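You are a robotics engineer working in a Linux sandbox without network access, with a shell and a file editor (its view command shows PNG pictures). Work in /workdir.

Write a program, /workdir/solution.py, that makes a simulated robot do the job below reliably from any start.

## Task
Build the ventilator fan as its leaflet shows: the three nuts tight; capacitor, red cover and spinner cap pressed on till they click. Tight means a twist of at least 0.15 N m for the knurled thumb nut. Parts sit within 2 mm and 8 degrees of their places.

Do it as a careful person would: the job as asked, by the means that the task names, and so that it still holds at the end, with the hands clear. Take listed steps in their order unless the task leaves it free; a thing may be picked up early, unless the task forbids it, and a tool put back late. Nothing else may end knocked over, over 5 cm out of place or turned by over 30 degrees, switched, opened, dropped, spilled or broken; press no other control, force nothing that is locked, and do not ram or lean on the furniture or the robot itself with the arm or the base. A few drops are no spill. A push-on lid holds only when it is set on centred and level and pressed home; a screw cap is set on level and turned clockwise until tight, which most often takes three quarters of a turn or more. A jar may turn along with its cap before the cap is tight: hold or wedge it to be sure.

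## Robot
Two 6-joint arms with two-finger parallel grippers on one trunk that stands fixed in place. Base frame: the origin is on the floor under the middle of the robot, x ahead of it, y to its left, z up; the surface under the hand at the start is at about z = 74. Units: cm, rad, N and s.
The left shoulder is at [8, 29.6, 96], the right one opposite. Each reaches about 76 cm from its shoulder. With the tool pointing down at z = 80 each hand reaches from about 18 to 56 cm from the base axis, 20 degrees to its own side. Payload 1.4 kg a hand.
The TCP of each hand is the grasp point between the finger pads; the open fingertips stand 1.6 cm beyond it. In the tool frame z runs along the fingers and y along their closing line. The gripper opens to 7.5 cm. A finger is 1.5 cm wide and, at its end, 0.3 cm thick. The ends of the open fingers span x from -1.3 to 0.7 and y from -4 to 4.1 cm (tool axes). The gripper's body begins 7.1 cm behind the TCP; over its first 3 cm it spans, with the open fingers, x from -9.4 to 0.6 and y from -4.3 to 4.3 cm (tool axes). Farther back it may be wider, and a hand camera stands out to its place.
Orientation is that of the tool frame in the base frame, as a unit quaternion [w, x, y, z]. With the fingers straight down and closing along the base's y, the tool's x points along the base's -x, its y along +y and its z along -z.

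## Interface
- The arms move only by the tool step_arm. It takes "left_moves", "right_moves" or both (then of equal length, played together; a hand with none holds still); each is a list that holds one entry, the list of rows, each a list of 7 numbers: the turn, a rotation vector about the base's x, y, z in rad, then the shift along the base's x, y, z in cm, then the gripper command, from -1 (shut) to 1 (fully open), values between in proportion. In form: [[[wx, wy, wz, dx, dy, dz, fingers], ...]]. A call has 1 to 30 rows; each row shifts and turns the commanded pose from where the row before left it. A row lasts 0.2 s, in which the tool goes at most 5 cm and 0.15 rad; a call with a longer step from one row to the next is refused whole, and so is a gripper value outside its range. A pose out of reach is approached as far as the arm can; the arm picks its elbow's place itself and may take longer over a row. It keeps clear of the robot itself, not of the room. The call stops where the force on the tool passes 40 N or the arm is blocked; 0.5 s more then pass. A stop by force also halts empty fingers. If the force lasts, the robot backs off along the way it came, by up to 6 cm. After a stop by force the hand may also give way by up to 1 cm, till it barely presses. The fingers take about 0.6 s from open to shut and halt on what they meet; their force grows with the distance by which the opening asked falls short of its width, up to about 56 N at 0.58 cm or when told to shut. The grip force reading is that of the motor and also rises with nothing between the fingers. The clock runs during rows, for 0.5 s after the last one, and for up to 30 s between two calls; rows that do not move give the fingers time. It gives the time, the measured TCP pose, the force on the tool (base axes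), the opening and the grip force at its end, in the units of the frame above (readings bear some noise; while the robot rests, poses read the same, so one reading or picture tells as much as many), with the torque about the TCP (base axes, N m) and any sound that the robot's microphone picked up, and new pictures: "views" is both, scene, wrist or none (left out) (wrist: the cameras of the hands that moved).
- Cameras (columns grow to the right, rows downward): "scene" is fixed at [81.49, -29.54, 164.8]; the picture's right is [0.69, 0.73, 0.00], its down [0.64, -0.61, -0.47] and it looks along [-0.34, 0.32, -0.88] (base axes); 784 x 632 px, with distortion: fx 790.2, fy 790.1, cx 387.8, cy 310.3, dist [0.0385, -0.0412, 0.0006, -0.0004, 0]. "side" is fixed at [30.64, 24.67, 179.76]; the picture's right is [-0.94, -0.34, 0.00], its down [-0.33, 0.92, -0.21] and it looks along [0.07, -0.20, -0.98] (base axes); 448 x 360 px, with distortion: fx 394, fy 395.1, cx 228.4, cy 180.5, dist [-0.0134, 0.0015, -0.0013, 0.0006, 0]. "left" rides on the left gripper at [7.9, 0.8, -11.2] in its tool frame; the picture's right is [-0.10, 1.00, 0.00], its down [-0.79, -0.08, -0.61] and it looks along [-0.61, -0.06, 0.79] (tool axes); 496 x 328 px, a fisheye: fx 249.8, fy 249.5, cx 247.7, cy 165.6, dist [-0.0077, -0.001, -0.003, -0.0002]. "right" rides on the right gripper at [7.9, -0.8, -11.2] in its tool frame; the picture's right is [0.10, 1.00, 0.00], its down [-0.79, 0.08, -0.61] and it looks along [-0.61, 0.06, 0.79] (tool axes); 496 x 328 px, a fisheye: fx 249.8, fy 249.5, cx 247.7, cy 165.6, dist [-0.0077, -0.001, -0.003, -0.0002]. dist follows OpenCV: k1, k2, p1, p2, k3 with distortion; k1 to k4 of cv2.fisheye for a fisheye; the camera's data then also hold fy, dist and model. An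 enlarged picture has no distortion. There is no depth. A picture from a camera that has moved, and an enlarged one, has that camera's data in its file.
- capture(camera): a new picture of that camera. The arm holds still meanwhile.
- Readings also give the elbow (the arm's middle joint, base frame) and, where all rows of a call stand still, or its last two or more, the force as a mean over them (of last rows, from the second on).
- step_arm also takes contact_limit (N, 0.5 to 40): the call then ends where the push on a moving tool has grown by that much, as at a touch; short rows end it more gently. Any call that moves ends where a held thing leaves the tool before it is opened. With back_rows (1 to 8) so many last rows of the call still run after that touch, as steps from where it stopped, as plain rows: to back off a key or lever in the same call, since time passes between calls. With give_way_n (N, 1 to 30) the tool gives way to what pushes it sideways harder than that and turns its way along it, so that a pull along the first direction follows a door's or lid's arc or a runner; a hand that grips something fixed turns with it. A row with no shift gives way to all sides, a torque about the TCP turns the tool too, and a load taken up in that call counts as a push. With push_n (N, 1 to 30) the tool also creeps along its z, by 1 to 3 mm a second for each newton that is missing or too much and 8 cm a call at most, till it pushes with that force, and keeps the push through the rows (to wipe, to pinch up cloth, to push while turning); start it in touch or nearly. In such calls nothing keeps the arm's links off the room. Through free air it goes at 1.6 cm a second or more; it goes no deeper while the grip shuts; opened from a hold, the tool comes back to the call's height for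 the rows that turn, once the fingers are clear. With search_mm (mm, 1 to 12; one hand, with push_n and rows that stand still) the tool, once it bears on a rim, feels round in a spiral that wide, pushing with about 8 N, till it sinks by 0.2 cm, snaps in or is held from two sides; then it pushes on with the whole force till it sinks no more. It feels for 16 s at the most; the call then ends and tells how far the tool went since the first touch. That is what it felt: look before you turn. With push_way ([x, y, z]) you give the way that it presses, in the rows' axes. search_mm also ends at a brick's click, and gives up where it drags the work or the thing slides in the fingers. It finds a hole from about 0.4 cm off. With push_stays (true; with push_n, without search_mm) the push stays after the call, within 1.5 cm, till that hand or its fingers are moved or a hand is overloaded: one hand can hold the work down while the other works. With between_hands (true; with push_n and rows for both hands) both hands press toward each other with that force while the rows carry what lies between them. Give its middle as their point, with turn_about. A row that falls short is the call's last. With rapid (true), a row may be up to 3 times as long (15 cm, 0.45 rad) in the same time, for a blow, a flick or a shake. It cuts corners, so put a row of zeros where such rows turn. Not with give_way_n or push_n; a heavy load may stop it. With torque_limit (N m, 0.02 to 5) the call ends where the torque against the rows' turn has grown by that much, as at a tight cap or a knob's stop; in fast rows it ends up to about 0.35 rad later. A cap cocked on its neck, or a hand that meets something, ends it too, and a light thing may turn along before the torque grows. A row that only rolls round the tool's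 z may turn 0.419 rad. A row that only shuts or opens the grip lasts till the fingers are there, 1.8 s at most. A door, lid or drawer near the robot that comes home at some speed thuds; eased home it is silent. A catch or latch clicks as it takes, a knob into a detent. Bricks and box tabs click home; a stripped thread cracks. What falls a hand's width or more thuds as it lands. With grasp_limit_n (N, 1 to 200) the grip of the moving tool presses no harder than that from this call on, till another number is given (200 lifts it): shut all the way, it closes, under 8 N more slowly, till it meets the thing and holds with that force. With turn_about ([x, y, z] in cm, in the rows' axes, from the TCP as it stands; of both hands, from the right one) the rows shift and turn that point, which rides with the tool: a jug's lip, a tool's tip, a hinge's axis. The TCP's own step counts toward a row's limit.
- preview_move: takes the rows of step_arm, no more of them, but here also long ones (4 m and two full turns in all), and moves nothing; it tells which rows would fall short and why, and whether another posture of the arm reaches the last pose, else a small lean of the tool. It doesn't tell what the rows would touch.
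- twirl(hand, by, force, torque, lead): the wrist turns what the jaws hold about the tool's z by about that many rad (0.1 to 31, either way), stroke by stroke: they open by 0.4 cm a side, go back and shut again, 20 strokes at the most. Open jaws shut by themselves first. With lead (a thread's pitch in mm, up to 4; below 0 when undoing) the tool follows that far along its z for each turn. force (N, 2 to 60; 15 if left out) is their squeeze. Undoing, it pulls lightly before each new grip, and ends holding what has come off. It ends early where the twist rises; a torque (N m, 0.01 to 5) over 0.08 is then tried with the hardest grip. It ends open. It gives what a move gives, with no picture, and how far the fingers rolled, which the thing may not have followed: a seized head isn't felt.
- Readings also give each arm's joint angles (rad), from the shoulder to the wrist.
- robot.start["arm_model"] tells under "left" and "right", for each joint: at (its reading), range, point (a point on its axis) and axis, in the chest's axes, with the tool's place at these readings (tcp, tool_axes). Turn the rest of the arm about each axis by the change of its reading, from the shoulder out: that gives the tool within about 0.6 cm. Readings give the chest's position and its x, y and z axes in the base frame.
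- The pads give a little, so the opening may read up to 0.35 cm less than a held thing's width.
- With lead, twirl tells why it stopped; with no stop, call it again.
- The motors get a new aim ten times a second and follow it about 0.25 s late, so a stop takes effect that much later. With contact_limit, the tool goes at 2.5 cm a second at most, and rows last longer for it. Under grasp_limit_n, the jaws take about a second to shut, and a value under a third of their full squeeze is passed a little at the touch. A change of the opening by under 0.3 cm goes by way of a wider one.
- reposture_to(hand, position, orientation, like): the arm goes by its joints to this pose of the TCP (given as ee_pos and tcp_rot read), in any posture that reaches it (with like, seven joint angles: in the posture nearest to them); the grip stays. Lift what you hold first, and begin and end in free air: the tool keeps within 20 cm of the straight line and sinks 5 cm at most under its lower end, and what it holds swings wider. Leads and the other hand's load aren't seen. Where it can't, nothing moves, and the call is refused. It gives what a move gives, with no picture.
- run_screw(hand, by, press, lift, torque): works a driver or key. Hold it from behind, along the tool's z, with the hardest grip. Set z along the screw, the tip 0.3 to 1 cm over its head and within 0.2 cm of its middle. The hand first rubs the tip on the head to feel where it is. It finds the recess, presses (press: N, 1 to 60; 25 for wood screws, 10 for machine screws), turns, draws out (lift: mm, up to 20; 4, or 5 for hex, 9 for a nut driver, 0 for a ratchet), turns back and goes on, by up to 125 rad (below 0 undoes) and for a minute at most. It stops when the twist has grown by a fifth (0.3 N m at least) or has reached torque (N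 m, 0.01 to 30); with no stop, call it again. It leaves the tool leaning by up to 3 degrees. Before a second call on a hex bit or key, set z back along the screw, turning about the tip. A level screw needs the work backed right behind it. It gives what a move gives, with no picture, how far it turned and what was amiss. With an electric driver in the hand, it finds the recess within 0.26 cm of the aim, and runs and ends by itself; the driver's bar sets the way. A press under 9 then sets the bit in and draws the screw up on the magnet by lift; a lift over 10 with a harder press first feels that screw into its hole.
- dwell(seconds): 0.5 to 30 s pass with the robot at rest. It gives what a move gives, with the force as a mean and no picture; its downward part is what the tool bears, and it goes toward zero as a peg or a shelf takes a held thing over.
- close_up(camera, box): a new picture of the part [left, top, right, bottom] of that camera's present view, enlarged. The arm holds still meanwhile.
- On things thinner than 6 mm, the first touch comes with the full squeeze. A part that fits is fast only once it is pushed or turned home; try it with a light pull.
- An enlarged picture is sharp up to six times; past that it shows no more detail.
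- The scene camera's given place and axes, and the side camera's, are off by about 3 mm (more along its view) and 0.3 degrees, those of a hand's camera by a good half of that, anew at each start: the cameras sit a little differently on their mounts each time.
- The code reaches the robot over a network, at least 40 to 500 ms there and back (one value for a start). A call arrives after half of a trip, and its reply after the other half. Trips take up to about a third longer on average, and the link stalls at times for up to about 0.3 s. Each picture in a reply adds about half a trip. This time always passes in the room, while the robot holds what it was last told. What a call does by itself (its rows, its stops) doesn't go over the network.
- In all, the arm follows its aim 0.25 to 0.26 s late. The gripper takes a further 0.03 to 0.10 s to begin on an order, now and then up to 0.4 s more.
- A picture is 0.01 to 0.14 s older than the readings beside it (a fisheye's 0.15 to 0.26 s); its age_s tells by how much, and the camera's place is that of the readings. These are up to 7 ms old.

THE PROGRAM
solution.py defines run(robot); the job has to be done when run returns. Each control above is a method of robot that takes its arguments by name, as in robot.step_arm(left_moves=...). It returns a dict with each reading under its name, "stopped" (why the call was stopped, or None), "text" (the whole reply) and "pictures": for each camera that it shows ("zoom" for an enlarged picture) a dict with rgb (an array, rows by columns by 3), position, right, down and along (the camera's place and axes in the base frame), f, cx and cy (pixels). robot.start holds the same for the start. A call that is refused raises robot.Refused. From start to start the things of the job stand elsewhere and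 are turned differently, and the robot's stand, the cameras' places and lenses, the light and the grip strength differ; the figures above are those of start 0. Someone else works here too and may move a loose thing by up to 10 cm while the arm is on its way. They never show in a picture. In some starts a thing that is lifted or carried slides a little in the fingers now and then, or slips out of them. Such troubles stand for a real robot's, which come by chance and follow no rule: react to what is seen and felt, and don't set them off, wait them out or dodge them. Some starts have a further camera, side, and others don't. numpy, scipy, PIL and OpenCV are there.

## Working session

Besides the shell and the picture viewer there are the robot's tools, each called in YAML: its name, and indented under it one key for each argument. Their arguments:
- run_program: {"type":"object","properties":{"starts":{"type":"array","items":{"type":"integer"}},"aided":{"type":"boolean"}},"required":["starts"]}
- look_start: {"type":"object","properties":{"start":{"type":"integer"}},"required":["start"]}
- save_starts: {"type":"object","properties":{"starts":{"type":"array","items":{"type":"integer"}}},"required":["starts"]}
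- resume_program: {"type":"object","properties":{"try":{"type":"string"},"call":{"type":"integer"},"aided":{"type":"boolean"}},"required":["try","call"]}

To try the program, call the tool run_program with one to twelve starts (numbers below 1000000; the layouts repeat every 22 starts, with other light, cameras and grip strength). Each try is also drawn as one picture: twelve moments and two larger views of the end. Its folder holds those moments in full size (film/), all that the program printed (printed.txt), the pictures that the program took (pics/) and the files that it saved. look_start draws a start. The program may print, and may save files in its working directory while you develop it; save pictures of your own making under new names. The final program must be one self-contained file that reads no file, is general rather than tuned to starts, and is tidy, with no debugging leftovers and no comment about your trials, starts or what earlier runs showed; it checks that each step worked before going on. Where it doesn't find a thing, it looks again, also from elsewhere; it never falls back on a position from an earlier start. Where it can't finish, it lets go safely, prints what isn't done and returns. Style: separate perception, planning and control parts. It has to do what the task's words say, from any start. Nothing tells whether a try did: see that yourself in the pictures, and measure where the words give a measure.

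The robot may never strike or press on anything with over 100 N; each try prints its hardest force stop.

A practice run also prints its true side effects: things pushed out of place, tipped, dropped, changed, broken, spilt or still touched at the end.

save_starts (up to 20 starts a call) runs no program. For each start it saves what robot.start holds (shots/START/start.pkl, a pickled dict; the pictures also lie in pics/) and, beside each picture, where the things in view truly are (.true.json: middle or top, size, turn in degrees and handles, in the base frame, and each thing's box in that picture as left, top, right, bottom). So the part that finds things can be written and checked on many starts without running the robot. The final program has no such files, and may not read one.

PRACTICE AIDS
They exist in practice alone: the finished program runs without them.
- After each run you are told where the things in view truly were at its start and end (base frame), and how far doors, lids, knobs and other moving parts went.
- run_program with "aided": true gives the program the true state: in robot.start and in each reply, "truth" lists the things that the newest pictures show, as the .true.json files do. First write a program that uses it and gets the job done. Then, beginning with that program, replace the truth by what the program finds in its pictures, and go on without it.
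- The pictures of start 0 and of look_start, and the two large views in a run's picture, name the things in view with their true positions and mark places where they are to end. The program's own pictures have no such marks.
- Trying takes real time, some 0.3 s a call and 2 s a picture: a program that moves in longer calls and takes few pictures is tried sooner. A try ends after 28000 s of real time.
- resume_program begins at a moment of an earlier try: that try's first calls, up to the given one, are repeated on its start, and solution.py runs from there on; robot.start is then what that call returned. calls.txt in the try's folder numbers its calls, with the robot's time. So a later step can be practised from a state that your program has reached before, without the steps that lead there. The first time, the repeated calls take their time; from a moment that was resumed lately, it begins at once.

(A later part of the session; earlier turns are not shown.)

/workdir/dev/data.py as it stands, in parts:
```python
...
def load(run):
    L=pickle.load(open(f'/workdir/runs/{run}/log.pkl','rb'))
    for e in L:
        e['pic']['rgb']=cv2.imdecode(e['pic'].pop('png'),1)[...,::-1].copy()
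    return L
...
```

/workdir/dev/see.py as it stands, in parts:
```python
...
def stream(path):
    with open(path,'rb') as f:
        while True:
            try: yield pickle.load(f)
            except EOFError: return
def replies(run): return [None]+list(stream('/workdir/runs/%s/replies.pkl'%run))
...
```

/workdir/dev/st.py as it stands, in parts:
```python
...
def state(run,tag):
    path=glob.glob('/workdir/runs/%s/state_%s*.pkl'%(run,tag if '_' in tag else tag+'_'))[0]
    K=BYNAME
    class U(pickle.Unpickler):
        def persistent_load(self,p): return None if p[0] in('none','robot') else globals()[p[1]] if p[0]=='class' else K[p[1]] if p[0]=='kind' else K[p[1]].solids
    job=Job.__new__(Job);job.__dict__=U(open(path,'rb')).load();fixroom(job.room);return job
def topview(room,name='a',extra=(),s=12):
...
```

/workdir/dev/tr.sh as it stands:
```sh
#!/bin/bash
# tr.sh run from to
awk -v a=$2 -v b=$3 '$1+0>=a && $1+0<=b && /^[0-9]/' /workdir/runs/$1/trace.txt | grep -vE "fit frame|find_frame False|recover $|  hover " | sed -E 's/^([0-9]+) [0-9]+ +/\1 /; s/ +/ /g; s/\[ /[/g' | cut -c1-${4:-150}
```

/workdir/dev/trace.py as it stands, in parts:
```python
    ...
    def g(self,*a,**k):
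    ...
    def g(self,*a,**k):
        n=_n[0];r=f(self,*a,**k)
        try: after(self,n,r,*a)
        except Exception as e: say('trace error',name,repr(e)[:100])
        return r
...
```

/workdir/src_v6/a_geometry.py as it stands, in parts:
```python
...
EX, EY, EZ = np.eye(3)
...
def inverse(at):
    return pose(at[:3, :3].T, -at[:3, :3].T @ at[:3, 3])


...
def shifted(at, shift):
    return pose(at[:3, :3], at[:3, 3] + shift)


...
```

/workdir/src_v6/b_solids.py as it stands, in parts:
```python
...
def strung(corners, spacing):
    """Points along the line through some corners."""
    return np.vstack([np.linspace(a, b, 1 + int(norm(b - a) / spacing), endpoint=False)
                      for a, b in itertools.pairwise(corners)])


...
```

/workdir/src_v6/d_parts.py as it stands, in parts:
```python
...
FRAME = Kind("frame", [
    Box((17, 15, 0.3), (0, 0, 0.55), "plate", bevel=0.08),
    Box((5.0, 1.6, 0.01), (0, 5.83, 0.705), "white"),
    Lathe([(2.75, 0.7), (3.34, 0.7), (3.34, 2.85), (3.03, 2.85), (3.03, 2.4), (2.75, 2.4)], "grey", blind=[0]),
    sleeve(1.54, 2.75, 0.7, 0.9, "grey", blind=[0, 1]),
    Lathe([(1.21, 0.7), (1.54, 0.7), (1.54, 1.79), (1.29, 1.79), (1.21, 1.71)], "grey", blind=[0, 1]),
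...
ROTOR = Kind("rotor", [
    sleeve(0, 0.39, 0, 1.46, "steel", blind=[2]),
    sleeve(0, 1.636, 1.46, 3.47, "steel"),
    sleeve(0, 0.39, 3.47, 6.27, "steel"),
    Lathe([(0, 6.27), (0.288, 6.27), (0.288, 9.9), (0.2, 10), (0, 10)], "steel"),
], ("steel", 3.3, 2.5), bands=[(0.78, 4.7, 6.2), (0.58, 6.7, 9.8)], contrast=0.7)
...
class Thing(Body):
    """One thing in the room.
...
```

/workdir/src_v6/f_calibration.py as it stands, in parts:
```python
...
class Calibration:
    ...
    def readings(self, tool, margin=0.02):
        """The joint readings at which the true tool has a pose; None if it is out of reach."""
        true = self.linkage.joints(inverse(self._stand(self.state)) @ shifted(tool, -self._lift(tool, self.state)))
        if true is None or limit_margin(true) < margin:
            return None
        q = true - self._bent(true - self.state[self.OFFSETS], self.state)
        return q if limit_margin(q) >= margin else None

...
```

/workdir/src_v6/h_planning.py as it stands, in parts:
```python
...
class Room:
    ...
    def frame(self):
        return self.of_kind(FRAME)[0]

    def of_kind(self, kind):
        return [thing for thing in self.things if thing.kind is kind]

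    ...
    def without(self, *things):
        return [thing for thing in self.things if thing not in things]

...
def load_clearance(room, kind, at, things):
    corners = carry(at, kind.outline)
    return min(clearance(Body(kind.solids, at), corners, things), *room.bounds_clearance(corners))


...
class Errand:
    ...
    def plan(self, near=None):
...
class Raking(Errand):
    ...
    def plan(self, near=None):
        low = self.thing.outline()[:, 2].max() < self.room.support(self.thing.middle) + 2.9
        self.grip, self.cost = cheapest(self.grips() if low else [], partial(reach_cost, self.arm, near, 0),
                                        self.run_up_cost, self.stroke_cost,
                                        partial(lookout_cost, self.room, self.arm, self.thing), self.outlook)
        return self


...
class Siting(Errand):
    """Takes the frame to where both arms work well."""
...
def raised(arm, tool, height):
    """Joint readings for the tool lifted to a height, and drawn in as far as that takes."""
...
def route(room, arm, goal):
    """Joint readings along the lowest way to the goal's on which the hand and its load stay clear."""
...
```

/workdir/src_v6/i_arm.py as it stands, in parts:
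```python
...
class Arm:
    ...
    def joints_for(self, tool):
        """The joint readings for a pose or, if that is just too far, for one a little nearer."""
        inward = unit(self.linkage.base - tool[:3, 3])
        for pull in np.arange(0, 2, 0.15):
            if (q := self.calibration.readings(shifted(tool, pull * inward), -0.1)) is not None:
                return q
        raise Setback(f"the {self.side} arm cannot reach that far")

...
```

View /workdir/runs/020_start299/film.png

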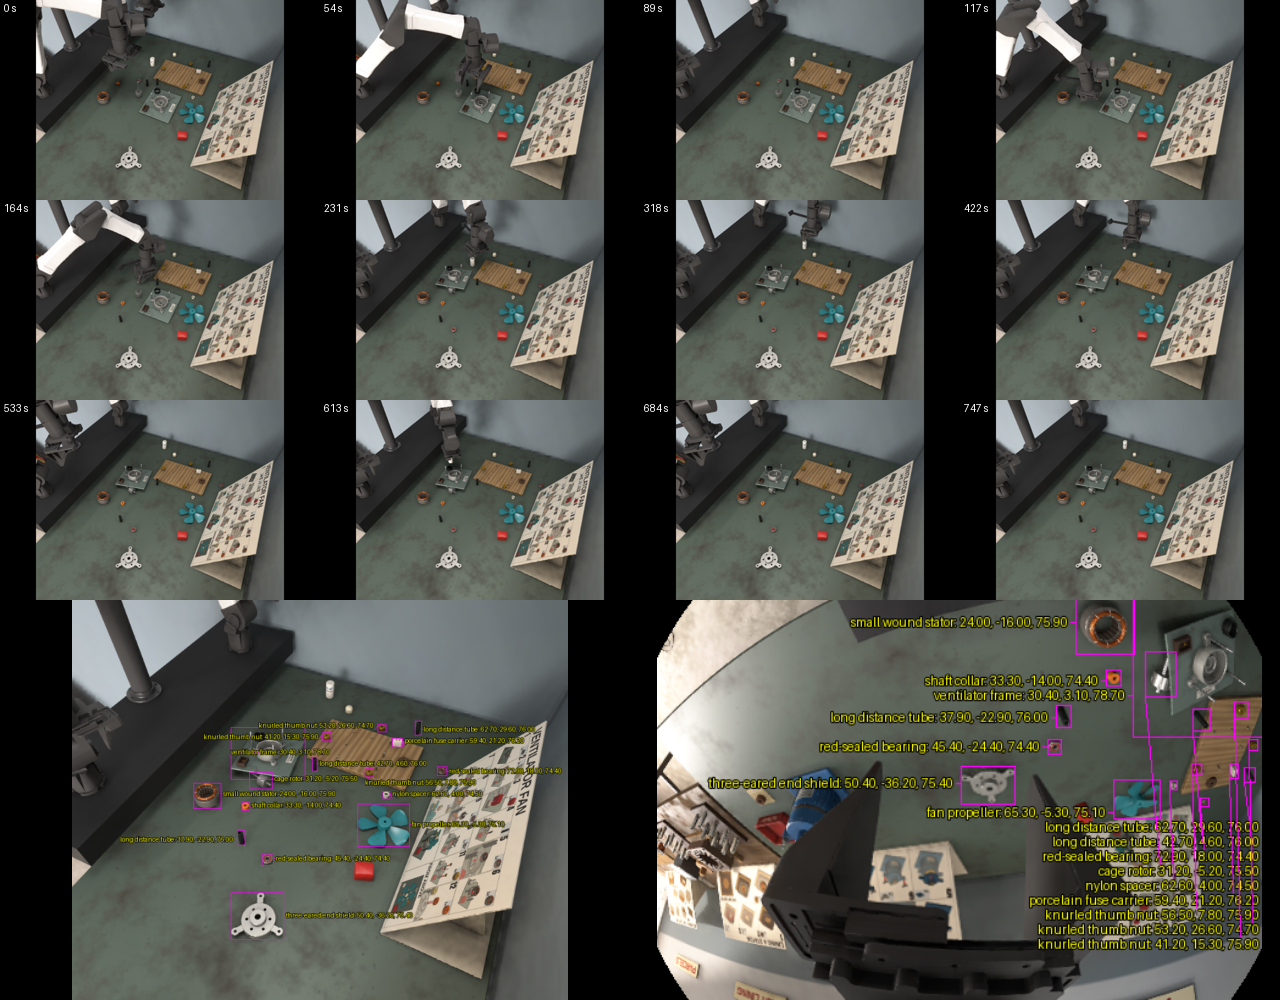

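```bash
cd /workdir && cat src/i_arm.py; python dev/calls.py 020_start299 right 100 122 | cut -c1-200; ls runs/020_start299/pics | head -80 | tr '\n' ' '
```

```text
# ======================================================================================
# Control: one arm
# ======================================================================================

STILL = [np.zeros(6)]
STIFFNESS, SAG = 4.5, 0.5


class Setback(Exception):
    """A step did not go as planned; it may be tried again."""


class FrameLost(Setback):
    """The frame has to be found again."""


class Link:
    """The robot and its newest readings. snaps counts the catches heard to take, less those heard to let go."""

    def __init__(self, robot):
        self.robot, self.readings, self.snaps = robot, dict(robot.start), 0

    def call(self, control, **arguments):
        try:
            reply = getattr(self.robot, control)(**arguments)
        except self.robot.Refused as refusal:
            raise Setback(f"the robot refused {control}: {refusal}") from refusal
        self.readings.update(reply)
        heard = " ".join(line for line in reply["text"].splitlines() if line.startswith("heard"))
        self.snaps += ("snap" in heard or "click" in heard) - ("pop" in heard)
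        return reply

    def close_up(self, camera, box):
        return self.call("close_up", camera=camera, box=[int(round(side)) for side in box])["pictures"]["zoom"]

    def scene(self):
        """A sharp view of the whole table, from nine enlarged pictures."""
        whole = self.call("capture", camera="scene")["pictures"]["scene"]
        size = np.array(whole["rgb"].shape[1::-1])
        corners = pixel_grid([0, 0], 0.627 * size, 3)
        return View(stitched(whole, [self.close_up("scene", [*low, *(low + 0.372 * size)]) for low in corners]))


def box_round(pixels, size, margin, aspect=1.0):
    """A box inside a picture of that size, round some pixels, not enlarged more than is sharp."""
    low, high = np.clip([pixels.min(0) - margin, pixels.max(0) + margin], 0, size)
    width = np.clip(max((high - low) * [1, aspect]), size[0] / 6, min(size[0], size[1] * aspect))
    extent = np.array([width, width / aspect])
    corner = np.clip((low + high - extent) / 2, 0, size - extent)
    return [*corner, *(corner + extent)]


class Arm:
    """Moves one hand. Poses of the tool are true ones, as the calibration tells them.

    aim is where the readings are meant to be. What the joints' lag needs on top of that stays in the
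    robot's command from move to move.
    """

    def __init__(self, link, side):
        self.link, self.side = link, side
        self.linkage = Linkage(side, link.readings["chest position"])
        self.optics = link.robot.start["pictures"][side]
        self.parked = folded(0.0 if side == "left" else -0.3)
        self.out_of_view = out_of_view(self.linkage, np.array(link.robot.start["pictures"]["scene"]["position"]))
        self.aim = self.linkage.tool(self.q)
        self.calibration = Calibration(self.linkage, inverse(self.aim) @ camera_pose(self.optics))
        self.calibrated, self.asked = False, WIDEST
        self.load, self.hold, self.grip = None, None, None

    def reading(self, name):
        return self.link.readings[f"{self.side}_{name}"]

    @property
    def q(self):
        return np.delete(self.reading("joint angles"), 2)

    @property
    def tool(self):
        return self.calibration.tool(self.q)

    @property
    def opening(self):
        return self.reading("gripper_width")

    @property
    def load_pose(self):
        return self.tool @ inverse(self.hold)

    @property
    def lost_load(self):
        return self.load is not None and self.opening < max(0.12, 0.6 * (self.grip.width - self.grip.slack) - 0.1)

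    def is_near(self, tool):
        offset = offset_between(self.tool, tool)
        return norm(offset[:3]) < 3.5 and norm(offset[3:]) < 0.25

    def joints_for(self, tool):
        """The joint readings for a pose or, if that is just too far, for one a little nearer."""
        inward = unit(self.linkage.base - tool[:3, 3])
        for pull in np.arange(0, 2, 0.15):
            if (q := self.calibration.readings(shifted(tool, pull * inward), -0.1)) is not None:
                return q
        raise Setback(f"the {self.side} arm cannot reach that far")

    def send(self, rows, **options):
        """Plays rows of shifts and turns. It gives why the arm was stopped, if it was."""
        fingers = float(np.clip(2 * self.asked / WIDEST - 1, -1, 1))
        for first in range(0, len(rows), 30):
            moves = [[*map(float, row[3:]), *map(float, row[:3]), fingers] for row in rows[first:first + 30]]
            reply = self.link.call("step_arm", **{f"{self.side}_moves": [moves]}, **options)
            stopped = reply["stopped"] or "leant on" in reply["text"] and "it touched something"
            cut_short = stopped or "out of reach" in reply["text"]
            if cut_short:
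                self.aim = self.linkage.tool(self.q)
            if self.lost_load:
                raise Setback(f"the {self.load.kind.name} slipped out of the fingers")
            if cut_short:
                return stopped or None
        return None

    def play(self, joints, wait=0, rest=0, **options):
        aims = [self.aim] + [self.linkage.tool(q) for q in joints]
        self.aim = aims[-1]
        return self.send(wait * STILL + [offset_between(a, b) for a, b in itertools.pairwise(aims)] + rest * STILL,
                         **options)

    def follow(self, path, speed=18.0):
        """Goes through some joint readings, starting and ending gently."""
        fine = np.vstack([strung(np.array(path), 0.02), path[-1]])
        tools = [self.linkage.tool(q) for q in fine]
        steps = np.array([offset_between(a, b) for a, b in itertools.pairwise(tools)])
        times = np.r_[0, np.cumsum(np.maximum(norm(steps[:, :3]) / speed, norm(steps[:, 3:]) / 0.65) + 1e-9)]
        count = int(times[-1] / 0.2) + 3
        pace = np.minimum(np.minimum(np.arange(count), np.arange(count)[::-1]) * 0.4 + 0.25, 1)
        at_times = np.cumsum(pace) / pace.sum() * times[-1]
        self.aim = tools[0]
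        joints = np.column_stack([np.interp(at_times, times, column) for column in fine.T])
        if stopped := self.play(joints, rest=1):
            raise Setback(f"the {self.side} arm was stopped on its way: {stopped}")

    def glide(self, goal, speed=5.0, spin=0.5, **options):
        """Goes straight to a pose. It gives why the arm was stopped, if it was."""
        start = self.calibration.tool(self.linkage.joints(self.aim))
        offset = offset_between(start, goal)
        count = int(max(norm(offset[:3]) / (0.2 * speed), norm(offset[3:]) / (0.2 * spin))) + 1
        return self.play([self.joints_for(nudged(start, offset * (k + 1) / count)) for k in range(count)], **options)

    def nudge(self, offset, rows=2):
        """Moves the command by a small offset from where the tool is, and leaves the aim as it was."""
        step = offset_between(self.linkage.tool(self.q), self.linkage.tool(self.joints_for(nudged(self.tool, offset))))
        rows = max(rows, int(max(norm(step[:3]), norm(step[3:]) / 0.1)) + 1)
        return self.send([step / rows] * rows + STILL)

    def close_in(self, goal, way=-EZ, stride=0.5, careful=1.5):
        """Comes to a pose along a line in short strides, making up for the joints' lag at each.

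        Going on in one direction keeps the joints' friction the same. It gives how far off the hand ends.
        """
        idle, before = 0, np.inf
        for count in range(9):
            error = offset_between(self.tool, goal)
            left = error[:3] @ way
            idle, before = idle + (left > before - 0.08), left
            if count and left < 0.1 or idle > 2:
                break
            advance = left - careful if left > careful + stride else left / max(np.ceil(left / stride - 0.2), 1)
            gain = 0.7 if count else 0.9
            if self.nudge(np.r_[gain * (error[:3] - left * way) + advance * way, gain * error[3:] * (count < 2)]):
                return np.inf
        self.aim = self.linkage.tool(self.joints_for(goal))
        return norm(offset_between(self.tool, goal)[:3])

    def back_to(self, goal):
        """Draws the hand back to a pose, however far its command has run on into what it touched."""
        for _ in range(3):
            way = goal[:3, 3] - self.tool[:3, 3]
            self.aim = self.linkage.tool(self.q)
            self.glide(shifted(goal, 0.6 * unit(way)), rest=1)
            if (goal[:3, 3] - self.tool[:3, 3]) @ unit(way) < 0.7:
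                return

    def set_fingers(self, opening):
        self.asked = opening
        self.send(2 * STILL)

    def ease_off(self):
        self.send(10 * STILL, push_n=1, push_way=[0, 0, -1])
        self.aim[2, 3] = self.reading("ee_pos")[2] - np.clip(self.reading("mean force")[2] / STIFFNESS, 0, 1.5)

    def unload(self):
        """Raises the command till the hand hardly presses, so that it does not sink when the fingers open."""
        height = self.reading("ee_pos")[2]
        for _ in range(5):
            if self.reading("ft_force")[2] < 3.6 or self.reading("ee_pos")[2] > height + 0.15:
                return
            self.aim = shifted(self.aim, 0.4 * EZ)
            self.send([np.r_[0.4 * EZ, 0, 0, 0]] + STILL)

    def push(self, force, seconds):
        """Pushes straight down, then eases off to a light touch."""
        self.send(round(seconds / 0.2) * STILL, push_n=force, push_way=[0, 0, -1])
        self.ease_off()

    def wiggle(self, force):
        """Bears down for a moment while the aim circles, too little to slide but enough to free a jam."""
        depth = self.aim[2, 3] - self.reading("ee_pos")[2] + force / STIFFNESS
        angles = np.arange(15) * np.pi / 3
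        swell = np.minimum(np.minimum(np.arange(15), np.arange(15)[::-1]) / 2, 1)
        path = np.stack([0.4 * np.cos(angles), 0.4 * np.sin(angles), -depth + 0 * angles], 1) * swell[:, None]
        self.send([np.r_[step, 0, 0, 0] for step in np.diff(path, axis=0)])

    def picture_of(self, points, margin=1.0):
        """A picture round some points, and the joint readings when it was taken."""
        camera = self.tool @ self.calibration.lens()
        local = carry(inverse(camera), points)
        across = norm(local[:, :2])
        pixels = local[:, :2] * (np.arctan2(across, local[:, 2]) / across)[:, None] * self.optics["f"]
        pixels += [self.optics["cx"], self.optics["cy"]]
        size = np.array(self.optics["rgb"].shape[1::-1])
        margin *= self.optics["f"] / norm(local.mean(0))
        picture = self.link.close_up(self.side, box_round(pixels, size, margin))
        q = self.linkage.joints(camera_pose(picture) @ inverse(self.calibration.mount))
        return picture, self.q if q is None else q


100 step_ 2 [0. 0. 0.] [0. 0. 0.]  178.1 [45.38, -24.53, 75.71] [1.5, 0.1, 1.5] -0.02 3.86 
101 step_ 4 [ 0.12 -0.06  2.64] [-0.2 -0.  -0.1]  179.6 [45.33, -24.54, 77.68] [-5.6, -0.7, 0.0] 0.0 3.86 
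102 close_up
103 step_ 13 [ 4.68 17.39  1.3 ] [  6.7 -11.   45.3]  184.5 [50.35, -7.21, 79.7] [-11.1, -5.9, -0.7] -0.02 7.52 
104 close_up
105 step_ 3 [-0.19  0.36 -1.71] [-0.5  0.6  0.5]  186.6 [50.15, -6.69, 78.1] [-1.1, -0.8, 0.9] 0.02 7.52 
106 step_ 3 [ 0.08 -0.05 -0.52] [-0.1  0.  -0.2]  187.9 [50.25, -6.74, 77.65] [-7.5, -4.4, 0.8] 0.0 7.52 
107 step_ 3 [ 0.03  0.04 -0.59] [-0.  0.  0.]  189.3 [50.35, -6.67, 77.15] [0.8, 0.4, 1.0] 0.0 7.52 
108 step_ 2 [0. 0. 0.] [0. 0. 0.]  190.6 [50.35, -6.64, 77.12] [-3.6, -1.2, 1.3] 0.01 6.67 
109 step_ 3 [-0.08  0.01  1.89] [ 0.2 -0.1  0. ]  192.0 [50.29, -6.67, 77.21] [5.5, 3.6, -4.2] 0.02 6.67 
110 step_ 3 [0.1  0.05 1.82] [ 0.1 -0.2 -0. ]  193.3 [49.35, -7.21, 77.69] [-3.8, -2.7, -8.5] -0.03 6.67 
111 step_ 3 [1.46 0.79 1.04] [ 1.5 -2.8 -0. ]  194.7 [50.47, -6.46, 78.54] [1.0, 0.8, -7.8] -0.03 6.67 
112 close_up
113 step_ 15 [-19.15  10.18   0.48] [-0.  -0.6 20.1]  200.0 [31.74, 3.18, 80.14] [0.0, -1.1, -5.9] 0.03 6.67 
114 close_up
115 step_ 4 [-0.38  0.39 -2.27] [ 0.1  0.2 -0. ]  202.6 [31.61, 3.04, 79.8] [-1.9, -0.4, 1.4] 0.01 6.67 
116 step_ 3 [-0.19  0.44 -1.89] [1.  1.  0.1]  204.0 [31.92, 3.04, 79.13] [0.3, -0.4, 6.2] -0.01 6.67 
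117 step_ 3 [-0.39  0.47 -1.25] [-0. -0.  0.]  205.3 [31.95, 3.06, 78.79] [-2.0, -2.2, 11.2] -0.03 6.67 
118 step_ 3 [-0.41  0.38 -0.88] [-0. -0.  0.]  206.7 [31.8, 3.21, 78.6] [-2.1, -3.9, 14.3] 0.05 6.67 
119 step_ 3 [-0.3   0.29 -0.68] [-0. -0.  0.]  208.1 [31.68, 3.32, 78.58] [-2.7, -5.4, 18.0] 0.02 6.67 
120 step_ 3 [-0.22  0.22 -0.68] [-0.  0.  0.]  209.4 [31.63, 3.36, 78.54] [-4.3, -9.9, 20.8] 0.14 6.67 
121 step_ 3 [-0.15  0.21 -0.6 ] [-0.  0.  0.]  210.7 [31.61, 3.38, 78.51] [-3.7, -10.1, 22.8] 0.22 6.67 
122 step_ 3 [-0.  -0.  -0.7] [-0.  0.  0.]  212.1 [31.6, 3.39, 78.49] [-3.4, -11.0, 24.9] 0.19 6.67 
000_left.json 000_left.png 000_right.json 000_right.png 000_scene.json 000_scene.png 000_side.json 000_side.png 003_scene.json 003_scene.png 004_zoom.json 004_zoom.png 005_zoom.json 005_zoom.png 006_zoom.json 006_zoom.png 007_zoom.json 007_zoom.png 008_zoom.json 008_zoom.png 009_zoom.json 009_zoom.png 010_zoom.json 010_zoom.png 011_zoom.json 011_zoom.png 012_zoom.json 012_zoom.png 016_zoom.json 016_zoom.png 019_zoom.json 019_zoom.png 022_zoom.json 022_zoom.png 024_zoom.json 024_zoom.png 028_zoom.json 028_zoom.png 031_zoom.json 031_zoom.png 034_zoom.json 034_zoom.png 036_zoom.json 036_zoom.png 039_zoom.json 039_zoom.png 040_zoom.json 040_zoom.png 042_zoom.json 042_zoom.png 043_zoom.json 043_zoom.png 044_zoom.json 044_zoom.png 047_zoom.json 047_zoom.png 049_zoom.json 049_zoom.png 050_zoom.json 050_zoom.png 054_zoom.json 054_zoom.png 055_zoom.json 055_zoom.png 056_zoom.json 056_zoom.png 060_zoom.json 060_zoom.png 061_zoom.json 061_zoom.png 064_zoom.json 064_zoom.png 067_zoom.json 067_zoom.png 074_zoom.json 074_zoom.png 077_zoom.json 077_zoom.png 084_zoom.json 084_zoom.png 
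```

```bash
cd /workdir && export OPENBLAS_NUM_THREADS=1 && cat dev/st.py; ls runs/020_start299/*.pkl | head -5; sed -n '/^class Body/,/^$/p;/def distance/,/^$/p' src/b_solids.py; cat src/c_robot.py | sed -n 1,86p
```

```text
exec(open('/workdir/dev/bundle.py').read())
def fixroom(r):
    if not hasattr(r,'workplace'): r.workplace=upright(*r.of_kind(BOARD)[0].at[:2,3],TABLE,yaw_of(r.of_kind(LEAFLET)[0].at))
def state(run,tag):
    path=glob.glob('/workdir/runs/%s/state_%s*.pkl'%(run,tag if '_' in tag else tag+'_'))[0]
    K=BYNAME
    class U(pickle.Unpickler):
        def persistent_load(self,p): return None if p[0] in('none','robot') else globals()[p[1]] if p[0]=='class' else K[p[1]] if p[0]=='kind' else K[p[1]].solids
    job=Job.__new__(Job);job.__dict__=U(open(path,'rb')).load();fixroom(job.room);return job
def topview(room,name='a',extra=(),s=12):
    im=np.full((100*s,70*s,3),255,np.uint8)
    P=lambda p:np.round(np.stack([(p[:,0]-15)*s,(52-p[:,1])*s],1)).astype(np.int32)
    for t in list(room.things)+list(extra):
        o=t.outline();o=o[o[:,2]<TABLE+12] if getattr(t,'kind',None) is LEAFLET else o
        cv2.polylines(im,[cv2.convexHull(P(o))],True,(0,0,0) if isinstance(t,Thing) else (255,0,0),1)
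        if isinstance(t,Thing): cv2.putText(im,t.kind.name.split()[-1][:4],tuple(P(t.middle[None])[0].tolist()),0,.4,(0,0,255),1)
    return im
runs/020_start299/fits.pkl
runs/020_start299/replies.pkl
runs/020_start299/state_f_131.pkl
runs/020_start299/state_p_52.pkl
runs/020_start299/state_r_147.pkl
    def distance(self, points):
        points = points - self.origin
        r = np.hypot(points[..., 0], points[..., 1])
        across = np.maximum(r - self.radius, self.bore - r) if self.bore > 1.0 else r - self.radius
        along = np.maximum(self.low - points[..., 2], points[..., 2] - self.high)
        return np.where((across > 0) & (along > 0), np.hypot(across, along), np.maximum(across, along))

    def distance(self, points):
        return (points @ self.planes[:, :3].T + self.planes[:, 3]).max(-1)

    def distance(self, points):
        over = np.abs((points - self.at[:3, 3]) @ self.at[:3, :3]) - self.half
        return norm(np.maximum(over, 0)) + np.minimum(over.max(-1), 0)

class Body:
    """Solids at a pose."""

    def distance(self, points):
        points = (points - self.at[:3, 3]) @ self.at[:3, :3]
        return np.min([solid.distance(points) for solid in self.solids], 0)

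# ======================================================================================
# Models: the arms and their grippers
# ======================================================================================

SIDES = {"left": 1.0, "right": -1.0}
LOWEST = np.array([-2.583, -1.535, 0.3, -1.535, 0.035, -2.059])
HIGHEST = np.array([3.019, 2.059, 3.054, 1.535, 3.106, 2.059])
UPPER_ARM, FOREARM, WRIST, HAND = 26.4, np.array([24.5, 0, 6.0]), 7.4, np.array([4.4, 0, 16.63])
DOWN = np.diag([-1.0, 1, -1])
FINGERTIP, WIDEST = 1.6, 7.5


def tool_turn(heading, tilt=0.0):
    """Fingers that close level and lean from straight down toward a heading."""
    return rot([0, 0, heading]) @ rot([0, -tilt, 0]) @ DOWN


class Linkage:
    """The six joints of one arm."""

    def __init__(self, side, chest):
        self.sign = SIDES[side]
        self.base = np.array(chest) + [6, 30 * self.sign, 0]

    def chain(self, q):
        """The tool's pose, and a point on each joint's axis."""
        swivel = rot([0, 0, -self.sign * q[0]])
        shoulder = self.base + 2 * swivel[:, 0]
        elbow = shoulder + swivel @ [UPPER_ARM * np.sin(q[1]), 0, UPPER_ARM * np.cos(q[1])]
        wrist = elbow + swivel @ rot([0, q[1] + q[2] - np.pi / 2, 0]) @ FOREARM
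        turn = swivel @ rot([0, q[1] + q[2] + q[3] - np.pi, 0])
        knuckle = wrist - WRIST * turn[:, 2]
        turn = turn @ rot([self.sign * (q[4] - np.pi / 2), 0, 0]) @ rot([0, 0, self.sign * q[5]]) @ DOWN
        return pose(turn, knuckle + turn @ HAND), np.array([self.base, shoulder, elbow, wrist, knuckle])

    def tool(self, q):
        return self.chain(q)[0]

    def joints(self, tool):
        """The joint angles for a pose of the tool, whatever their limits; None if it is too far."""
        x, y, z = tool[:3, 3] - tool[:3, :3] @ HAND - self.base
        swivel = np.arctan2(y, x)
        turn = rot([0, 0, -swivel]) @ tool[:3, :3] @ DOWN
        pitch, roll = np.arctan2(turn[0, 2], turn[2, 2]), np.arctan2(turn[1, 0], turn[1, 1])
        lean = -np.arcsin(np.clip(turn[1, 2], -1, 1))
        out, up, lower = np.hypot(x, y) - 2 + WRIST * np.sin(pitch), z + WRIST * np.cos(pitch), norm(FOREARM)
        cosine = (out ** 2 + up ** 2 - UPPER_ARM ** 2 - lower ** 2) / (2 * UPPER_ARM * lower)
        if abs(cosine) > 1:
            return None
        bend = np.arccos(cosine)
        shoulder = np.arctan2(out, up) - np.arctan2(lower * np.sin(bend), UPPER_ARM + lower * cosine)
        elbow = bend + np.arctan2(FOREARM[2], FOREARM[0])
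        return np.array([-self.sign * swivel, shoulder, elbow, pitch - shoulder - elbow + np.pi,
                         np.pi / 2 + self.sign * lean, self.sign * roll])

    def loads(self, q):
        """Roughly the torques of the arm's own weight on its three level joints, in N m."""
        tool, points = self.chain(q)
        out = unit(points[1] - points[0])
        masses = np.array([points[2], points[3], (points[4] + tool[:3, 3]) / 2]) @ out
        return np.array([0.1 * (masses[k:] - points[k + 1] @ out).sum() for k in range(3)])


def limit_margin(q):
    return min((q - LOWEST).min(), (HIGHEST - q).min())


FINGER_SECTIONS = [(FINGERTIP, -0.55, 0.22), (-1.1, -3.2, 0.65), (-3.9, -6.0, 2.1), (-5.0, -9.4, 2.8),
                   (-6.6, -9.4, 2.8)]
PALM = [Box((10.2, 9.2, 2.4), (-4.5, 0, -7.8), weight=0), Box((7, 6, 14), (-5, 0, -16), weight=0)]
CAMERA_MOUNT = [Box((10, 2, 1.2), (3.5, 0, -12.2), weight=0),
                Hull([(x, y, z) for x, z in ((8.9, -10.4), (6.9, -12), (10.4, -12.4), (8.4, -13.9)) for y in (-2, 2)])]


@functools.cache
def finger_solids(tenths):
    """Both fingers at an opening in mm; each section gives z, the least x and the thickness."""
    return [Hull([(x, side * (tenths / 20 + y), z) for z, least, thickness in pair
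                  for x in (least, 0.6) for y in (0, thickness)])
            for pair in itertools.pairwise(FINGER_SECTIONS) for side in (-1, 1)]


def gripper_body(tool, opening):
    return Body(finger_solids(round(10 * opening)) + PALM, tool)
```

```bash
cd /workdir && export OPENBLAS_NUM_THREADS=1 && sed -n 1,40p dev/bundle.py | cut -c1-220; cat > /tmp/r1.py <<'E'
exec(open('/workdir/dev/st.py').read())
run='020_start299'
job=state(run,'f');p=state(run,'p');room=job.room
R=pickle.load(open(f'/workdir/runs/{run}/replies.pkl','rb')) if 0 else None
arm=job.arms[1];site=room.frame.at.copy();room.frame.at=p.room.frame.at.copy()
e=Siting(room,arm,site).plan();g=e.grip
print(g.tool,e.cost,room.of_kind(ROTOR)[0].middle,site)
tool=shifted(g.tool,1.4*EZ);arm.link.readings['right_joint angles']=np.insert(arm.calibration.readings(tool,-.1),2,0)
arm.load,arm.hold,arm.grip=room.frame,g.hold,g;arm.link.readings['right_gripper_width']=6.67;arm.asked=0
goal=arm.joints_for(shifted(site@g.hold,2*EZ))
for h in (80,84,88,92,96):
    print(h,[None if (q:=raised(arm,t,h)) is None else arm.calibration.tool(q)[:3,3] for t in (arm.tool,arm.calibration.tool(goal))])
path=route(room,arm,goal)
print([arm.calibration.tool(q)[:3,3] for q in path])
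print(np.array([load_clearance(room,FRAME,arm.calibration.tool(q)@inverse(arm.hold),room.without(room.frame)) for q in strung(np.array(path),.04)]))
cv2.imwrite('/workdir/v/top.png',topview(room,extra=[Thing(FRAME,site)],s=8))
E
python /tmp/r1.py
```

```text
exec(open('/workdir/dev/lib.py').read())
from scipy.spatial import cKDTree
BYNAME={v.name:v for v in list(globals().values()) if isinstance(v,Kind)}
def stream(path):
    f=open(path,'rb')
    while True:
        try: yield pickle.load(f)
        except EOFError: return
def zoom_files(run):
    ns=[k+1 for k,r in enumerate(stream(f'/workdir/runs/{run}/replies.pkl')) if r[0]=='close_up']
    fs=sorted(glob.glob(f'/workdir/runs/{run}/pics/*_zoom.png'),key=lambda p:int(os.path.basename(p).split('_')[0]))
    return dict(zip(ns,fs))
def fits(run,name=None):
    out=[];files=zoom_files(run)
    for e in stream(f'/workdir/runs/{run}/fits.pkl'):
        if name and e['name']!=[name]: continue
        p=files.get(e['n'])
        if p is None: continue
        rgb=cv2.imread(p)[...,::-1].copy()
        e['view']=View(dict(rgb=rgb,f=e['f'],cx=e['c'][0],cy=e['c'][1]),e['cam'])
        e['others']=[Thing(BYNAME[n],a) if isinstance(n,str) else gripper_body(a,n/10) for n,a in e['others'] if n is not None]
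        out.append(e)
    return out
def bundle(make,p0,obs,free=None,iters=(4,3,2.5,2,1.5,1.5),psig=.15,slack=(1,.1)):
    free=free or list(p0);p=dict(p0);SP=spread_of(*slack)
    for rad in iters:
        S=make(p);n=len(free);A=np.eye(n)/psig**2;b=-np.array([p[k]-p0[k] for k in free])/psig**2
        DS=[make({**p,k:p[k]+1e-4}) for k in free];sc=[]
        for o in obs:
            v,oth=o['view'],o['others'];sp_=o.get('sp',SP)
            f=fit_pose(v,Body(S,o.get('anchor',o['at'])),sp_,oth,reach=max(rad,6) if 'anchor' in o else rad);at=o['at']=f.at;sc.append(f.score)
            e=Edges(v,Body(S,at),oth);eye=carry(inverse(at),v.eye);sp=6/v.scale(at[:3,3])
            if len(e.points)<8: continue
            allp=lambda S_:np.concatenate([x[0] for s in S_ for x in s.edges(eye,sp)])
            P=allp(S);idx=cKDTree(P).query(e.points)[1]
            world,nr,off,worth=e.match(at,rad)
            loc=(world-v.eye)@v.at[:3,:3];d=loc[:,2:]
            sl=np.hstack([nr,-(nr*loc[:,:2]).sum(1,keepdims=True)/d])*v.f/d@v.at[:3,:3].T
            Jp=np.hstack([sl,np.cross(world-at[:3,3],sl)]);Jd=np.zeros((len(idx),n))
            for j,D in enumerate(DS):
[[-0.62 -0.77  0.11 50.02]
 [-0.76  0.63  0.14 -6.8 ]
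 [-0.17  0.   -0.98 76.96]
 [ 0.    0.    0.    1.  ]] 0.43183069136076385 [38.14 -6.54 79.01] [[ 0.35  0.94  0.   31.  ]
 [-0.94  0.35  0.    4.  ]
 [ 0.    0.    1.   74.  ]
 [ 0.    0.    0.    1.  ]]
80 [array([50.01, -6.8 , 80.  ]), array([30.95,  3.88, 79.99])]
84 [array([50.01, -6.8 , 84.  ]), array([30.95,  3.88, 84.  ])]
88 [array([49.13, -7.27, 88.  ]), array([30.96,  3.89, 88.  ])]
92 [array([47.36, -8.2 , 92.  ]), array([30.96,  3.89, 92.  ])]
96 [array([44.71, -9.6 , 96.  ]), array([30.96,  3.89, 96.  ])]
[array([50.02, -6.8 , 78.35]), array([ 39.4, -12.4, 100. ]), array([ 39.4, -12.4, 100. ]), array([ 28.59,   0.67, 100.  ]), array([ 28.59,   0.67, 100.  ]), array([30.96,  3.89, 78.97])]
[1.38 2.   2.   2.   2.   2.   2.   1.76 1.66 2.   2.   2.   2.   2.   2.   2.   2.   2.   2.   2.   2.   2.   2.   2.   2.   2.   2.   2.   2.   2.   2.   2.   2.
 2.   2.   2.   2.   2.   2.   2.   2.   2.   2.   1.94 2.   2.   2.   2.   2.   2.   2.   2.   2.   1.49 1.42 1.45]
```

View /workdir/v/top.png

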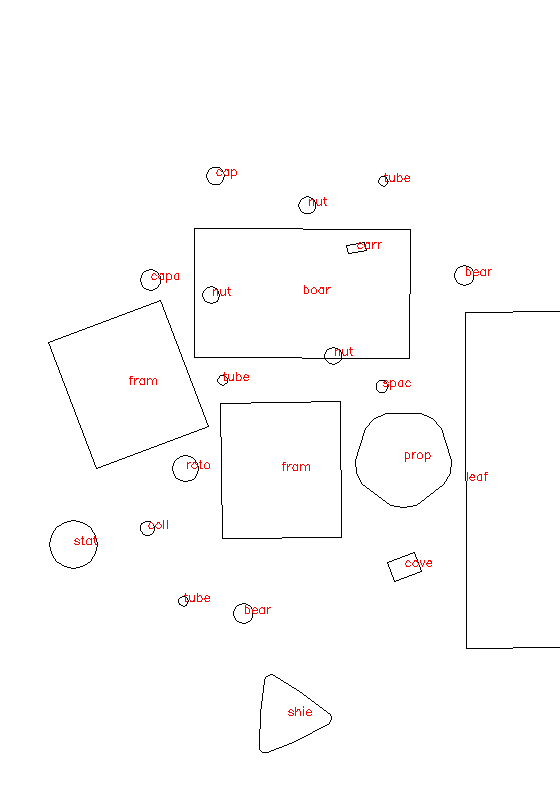

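```bash
cd /workdir && export OPENBLAS_NUM_THREADS=1 && cat > /tmp/r2.py <<'E'
exec(open('/workdir/dev/st.py').read())
for k,r in enumerate(stream('/workdir/runs/020_start299/replies.pkl')):
    if k+1==113:
        rows=np.array(r[1]['right_moves'][0]);print(np.cumsum(rows[:,3:6],0)+[50.47,-6.46,78.54]);print(r[2]['text'][:600])
E
python /tmp/r2.py; cat dev/see2.py | head -20; python dev/see2.py 3 020_start299:112,114,130
```

```text
[[50.48 -6.45 79.4 ]
 [50.43 -6.48 81.62]
 [50.11 -6.66 85.02]
 [49.4  -6.73 88.11]
 [47.17 -4.15 88.3 ]
 [44.63 -1.86 88.42]
 [41.82  0.08 88.46]
 [38.79  1.66 88.41]
 [35.58  2.84 88.28]
 [32.25  3.61 88.07]
 [31.47  3.91 85.5 ]
 [31.48  3.93 82.08]
 [31.38  3.8  79.87]
 [31.32  3.72 79.02]
 [31.32  3.72 79.02]]
t: 200.0
left_ee_pos: [20.54, 30.02, 104.16]
left_tcp_rot: [0.099, -0.003, 0.995, 0.002]
left_ft_force: [-0.1, -0.5, -0.3]
left_wrist_torque: [0.02, -0.01, 0.02]
left_gripper_width: 7.5
left_grasp_force: 0.0
left_joint angles: [0.0, -0.449, 0.0, 1.904, 1.491, 1.574, 0.005]
left_elbow: [-3.46, 30.04, 119.62]
right_ee_pos: [31.74, 3.18, 80.14]
right_tcp_rot: [0.062, -0.607, 0.791, 0.048]
right_ft_force: [0.0, -1.1, -5.9]
right_wrist_torque: [-0.1, -0.01, 0.03]
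right_gripper_width: 6.67
right_grasp_force: 51.9
right_joint angles: [0.927, 0.74, 0.0, 1.518, 0.737, 1.513, -0.379]
right_elbow: [17.87
exec(open('/workdir/dev/see.py').read().split("if __name__")[0])
ims=[];labs=[]
for a in sys.argv[2:]:
    run,ns=a.split(':');run=[r for r in sorted(os.listdir('/workdir/runs')) if r.endswith('_start'+run)][-1];P=picfiles(run)
    for n in ns.split(','): ims.append(cv2.imread(P[int(n)])[...,::-1]);labs.append(run.split('start')[1]+':'+n)
cols=int(sys.argv[1]);sheet(ims,'see',cols,1280//cols,labs)Traceback (most recent call last):
  File "/workdir/dev/see2.py", line 4, in <module>
    run,ns=a.split(':');run=[r for r in sorted(os.listdir('/workdir/runs')) if r.endswith('_start'+run)][-1];P=picfiles(run)
                            ~~~~~~~~~~~~~~~~~~~~~~~~~~~~~~~~~~~~~~~~~~~~~~~~~~~~~~~~~~~~~~~~~~~~~~~~~~~~^^^^
IndexError: list index out of range
```

```bash
cd /workdir && dev/tr.sh 020_start289 150 546 190 | grep -v "fit board" | awk '/tube/||/SETB/||/rake/' | tail -75
```

```text
455 fit tube s0.13 sh0.90 d [-1.11 -0.95 0.09] [3.4 -4.3 1.7] chi8
457 fit tube s0.09 sh1.00 d [-0.37 -0.66 0. ] [-0. -0. -5.1] chi1
457 search L [36.96 1.22 76.73] 13 [tube] -> []
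460 fit tube s0.38 sh0.99 d [-0.14 0.05 -0.02] [0.1 0.1 0.2] chi0
460 search L [36.96 1.22 76.73] 5.60 [tube] -> [tube[37.8 1.5 75. ] T30]
462 fit tube s0.07 sh0.99 d [-0.24 -0.04 0.54] [13. -5.7 6.5] chi10
463 search L [36.77 1.25 76.72] 5.60 [tube] -> []
464 fit tube s0.07 sh0.99 d [-0.23 -0.07 0.55] [12.5 -5.7 6.3] chi11
465 search L [36.77 1.25 76.72] 13 [tube] -> []
465 reconsider tube[37.8 1.5 75. ] T30
467 search L [36.77 1.25 76.72] 5.60 [tube] -> []
468 fit tube s0.12 sh0.86 d [-1.17 -0.81 0.02] [3.3 -1.9 2.2] chi7
470 fit tube s0.14 sh0.93 d [0.02 0.12 0. ] [-0. -0.1 -2.1] chi0
470 search L [36.77 1.25 76.72] 13 [tube] -> []
473 fit tube s0.40 sh1.00 d [0.01 0.01 0. ] [0.1 -0. -0.1] chi0
473 search L [36.77 1.25 76.72] 5.60 [tube] -> [tube[37.9 1.5 75. ] T31]
475 fit tube s0.08 sh0.99 d [-0.48 0.07 0.49] [14.7 -2.4 8.7] chi12
476 search L [36.93 1.21 76.73] 5.60 [tube] -> []
477 fit tube s0.08 sh0.99 d [-0.49 0.05 0.48] [14.1 -2. 8.3] chi12
478 search L [36.93 1.21 76.73] 13 [tube] -> []
478 SETBACK no way to take the tube
479 reconsider tube[37.9 1.5 75. ] T31
481 search L [36.93 1.21 76.73] 5.60 [tube] -> []
482 search L [36.93 1.21 76.73] 13 [tube] -> []
485 fit tube s0.40 sh1.00 d [0.01 -0.01 0. ] [-0.1 -0.1 -0. ] chi0
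485 search L [36.93 1.21 76.73] 5.60 [tube] -> [tube[37.9 1.5 75. ] T31]
487 fit tube s0.08 sh1.00 d [-0.44 0.06 0.42] [12.5 -1.4 7.5] chi9
488 search L [36.93 1.2 76.73] 5.60 [tube] -> []
489 search L [36.93 1.2 76.73] 13 [tube] -> []
489 SETBACK no way to take the tube
490 reconsider tube[37.9 1.5 75. ] T31
492 search L [36.93 1.2 76.73] 5.60 [tube] -> []
493 search L [36.93 1.2 76.73] 13 [tube] -> []
496 fit tube s0.34 sh0.83 d [0.04 -0.01 0.01] [-0.3 -0.7 -0.1] chi0
496 search L [36.93 1.2 76.73] 5.60 [tube] -> [tube[37.9 1.5 75. ] T31]
498 fit tube s0.07 sh0.99 d [-0.4 -0.08 0.54] [12.4 -5.2 6.6] chi13
499 search L [36.92 1.19 76.73] 5.60 [tube] -> []
500 search L [36.92 1.19 76.73] 13 [tube] -> []
500 SETBACK no way to take the tube
501 reconsider tube[37.9 1.5 75. ] T31
503 search L [36.92 1.19 76.73] 5.60 [tube] -> []
504 search L [36.92 1.19 76.73] 13 [tube] -> []
507 fit tube s0.41 sh1.00 d [0.01 0.02 -0. ] [0.3 0.1 -0.2] chi0
507 search L [36.92 1.19 76.73] 5.60 [tube] -> [tube[38. 1.5 75. ] T31]
509 fit tube s0.08 sh1.00 d [-0.48 0.05 0.4 ] [12.7 -0.9 7.4] chi10
510 search L [36.95 1.22 76.73] 5.60 [tube] -> []
511 search L [36.95 1.22 76.73] 13 [tube] -> []
511 SETBACK no way to take the tube
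512 reconsider tube[38. 1.5 75. ] T31
514 search L [36.95 1.22 76.73] 5.60 [tube] -> []
515 search L [36.95 1.22 76.73] 13 [tube] -> []
518 fit tube s0.34 sh0.83 d [0.04 -0.02 0.01] [-0.3 -0.7 0.1] chi0
518 search L [36.95 1.22 76.73] 5.60 [tube] -> [tube[37.9 1.5 75. ] T30]
520 fit tube s0.07 sh0.99 d [-0.36 -0.05 0.54] [12.6 -5.6 6.8] chi12
521 search L [36.9 1.19 76.73] 5.60 [tube] -> []
522 search L [36.9 1.19 76.73] 13 [tube] -> []
522 SETBACK no way to take the tube
523 reconsider tube[37.9 1.5 75. ] T30
525 search L [36.9 1.19 76.73] 5.60 [tube] -> []
526 search L [36.9 1.19 76.73] 13 [tube] -> []
529 fit tube s0.40 sh1.00 d [-0.01 -0.01 0. ] [-0. 0.1 0.1] chi0
529 search L [36.9 1.19 76.73] 5.60 [tube] -> [tube[37.9 1.5 75. ] T31]
531 fit tube s0.07 sh0.99 d [-0.31 -0.09 0.64] [12.2 -10.8 6.9] chi15
532 search L [36.91 1.19 76.74] 5.60 [tube] -> []
533 search L [36.91 1.19 76.74] 13 [tube] -> []
533 SETBACK no way to take the tube
534 reconsider tube[37.9 1.5 75. ] T31
536 search L [36.91 1.19 76.74] 5.60 [tube] -> []
537 search L [36.91 1.19 76.74] 13 [tube] -> []
540 fit tube s0.40 sh1.00 d [-0. 0.01 -0. ] [0.1 0. 0. ] chi0
540 search L [36.91 1.19 76.74] 5.60 [tube] -> [tube[37.9 1.5 75. ] T30]
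542 fit tube s0.07 sh0.99 d [-0.45 -0.12 0.54] [11.9 -5.1 6.2] chi14
544 fit tube s0.33 sh0.70 d [0.16 -1.38 0.02] [0. -0. 0.1] chi5
544 search L [36.94 1.21 76.73] 5.60 [tube] -> [tube[38.7 6.4 74.6] T90]
544 SETBACK no way to take the tube
```

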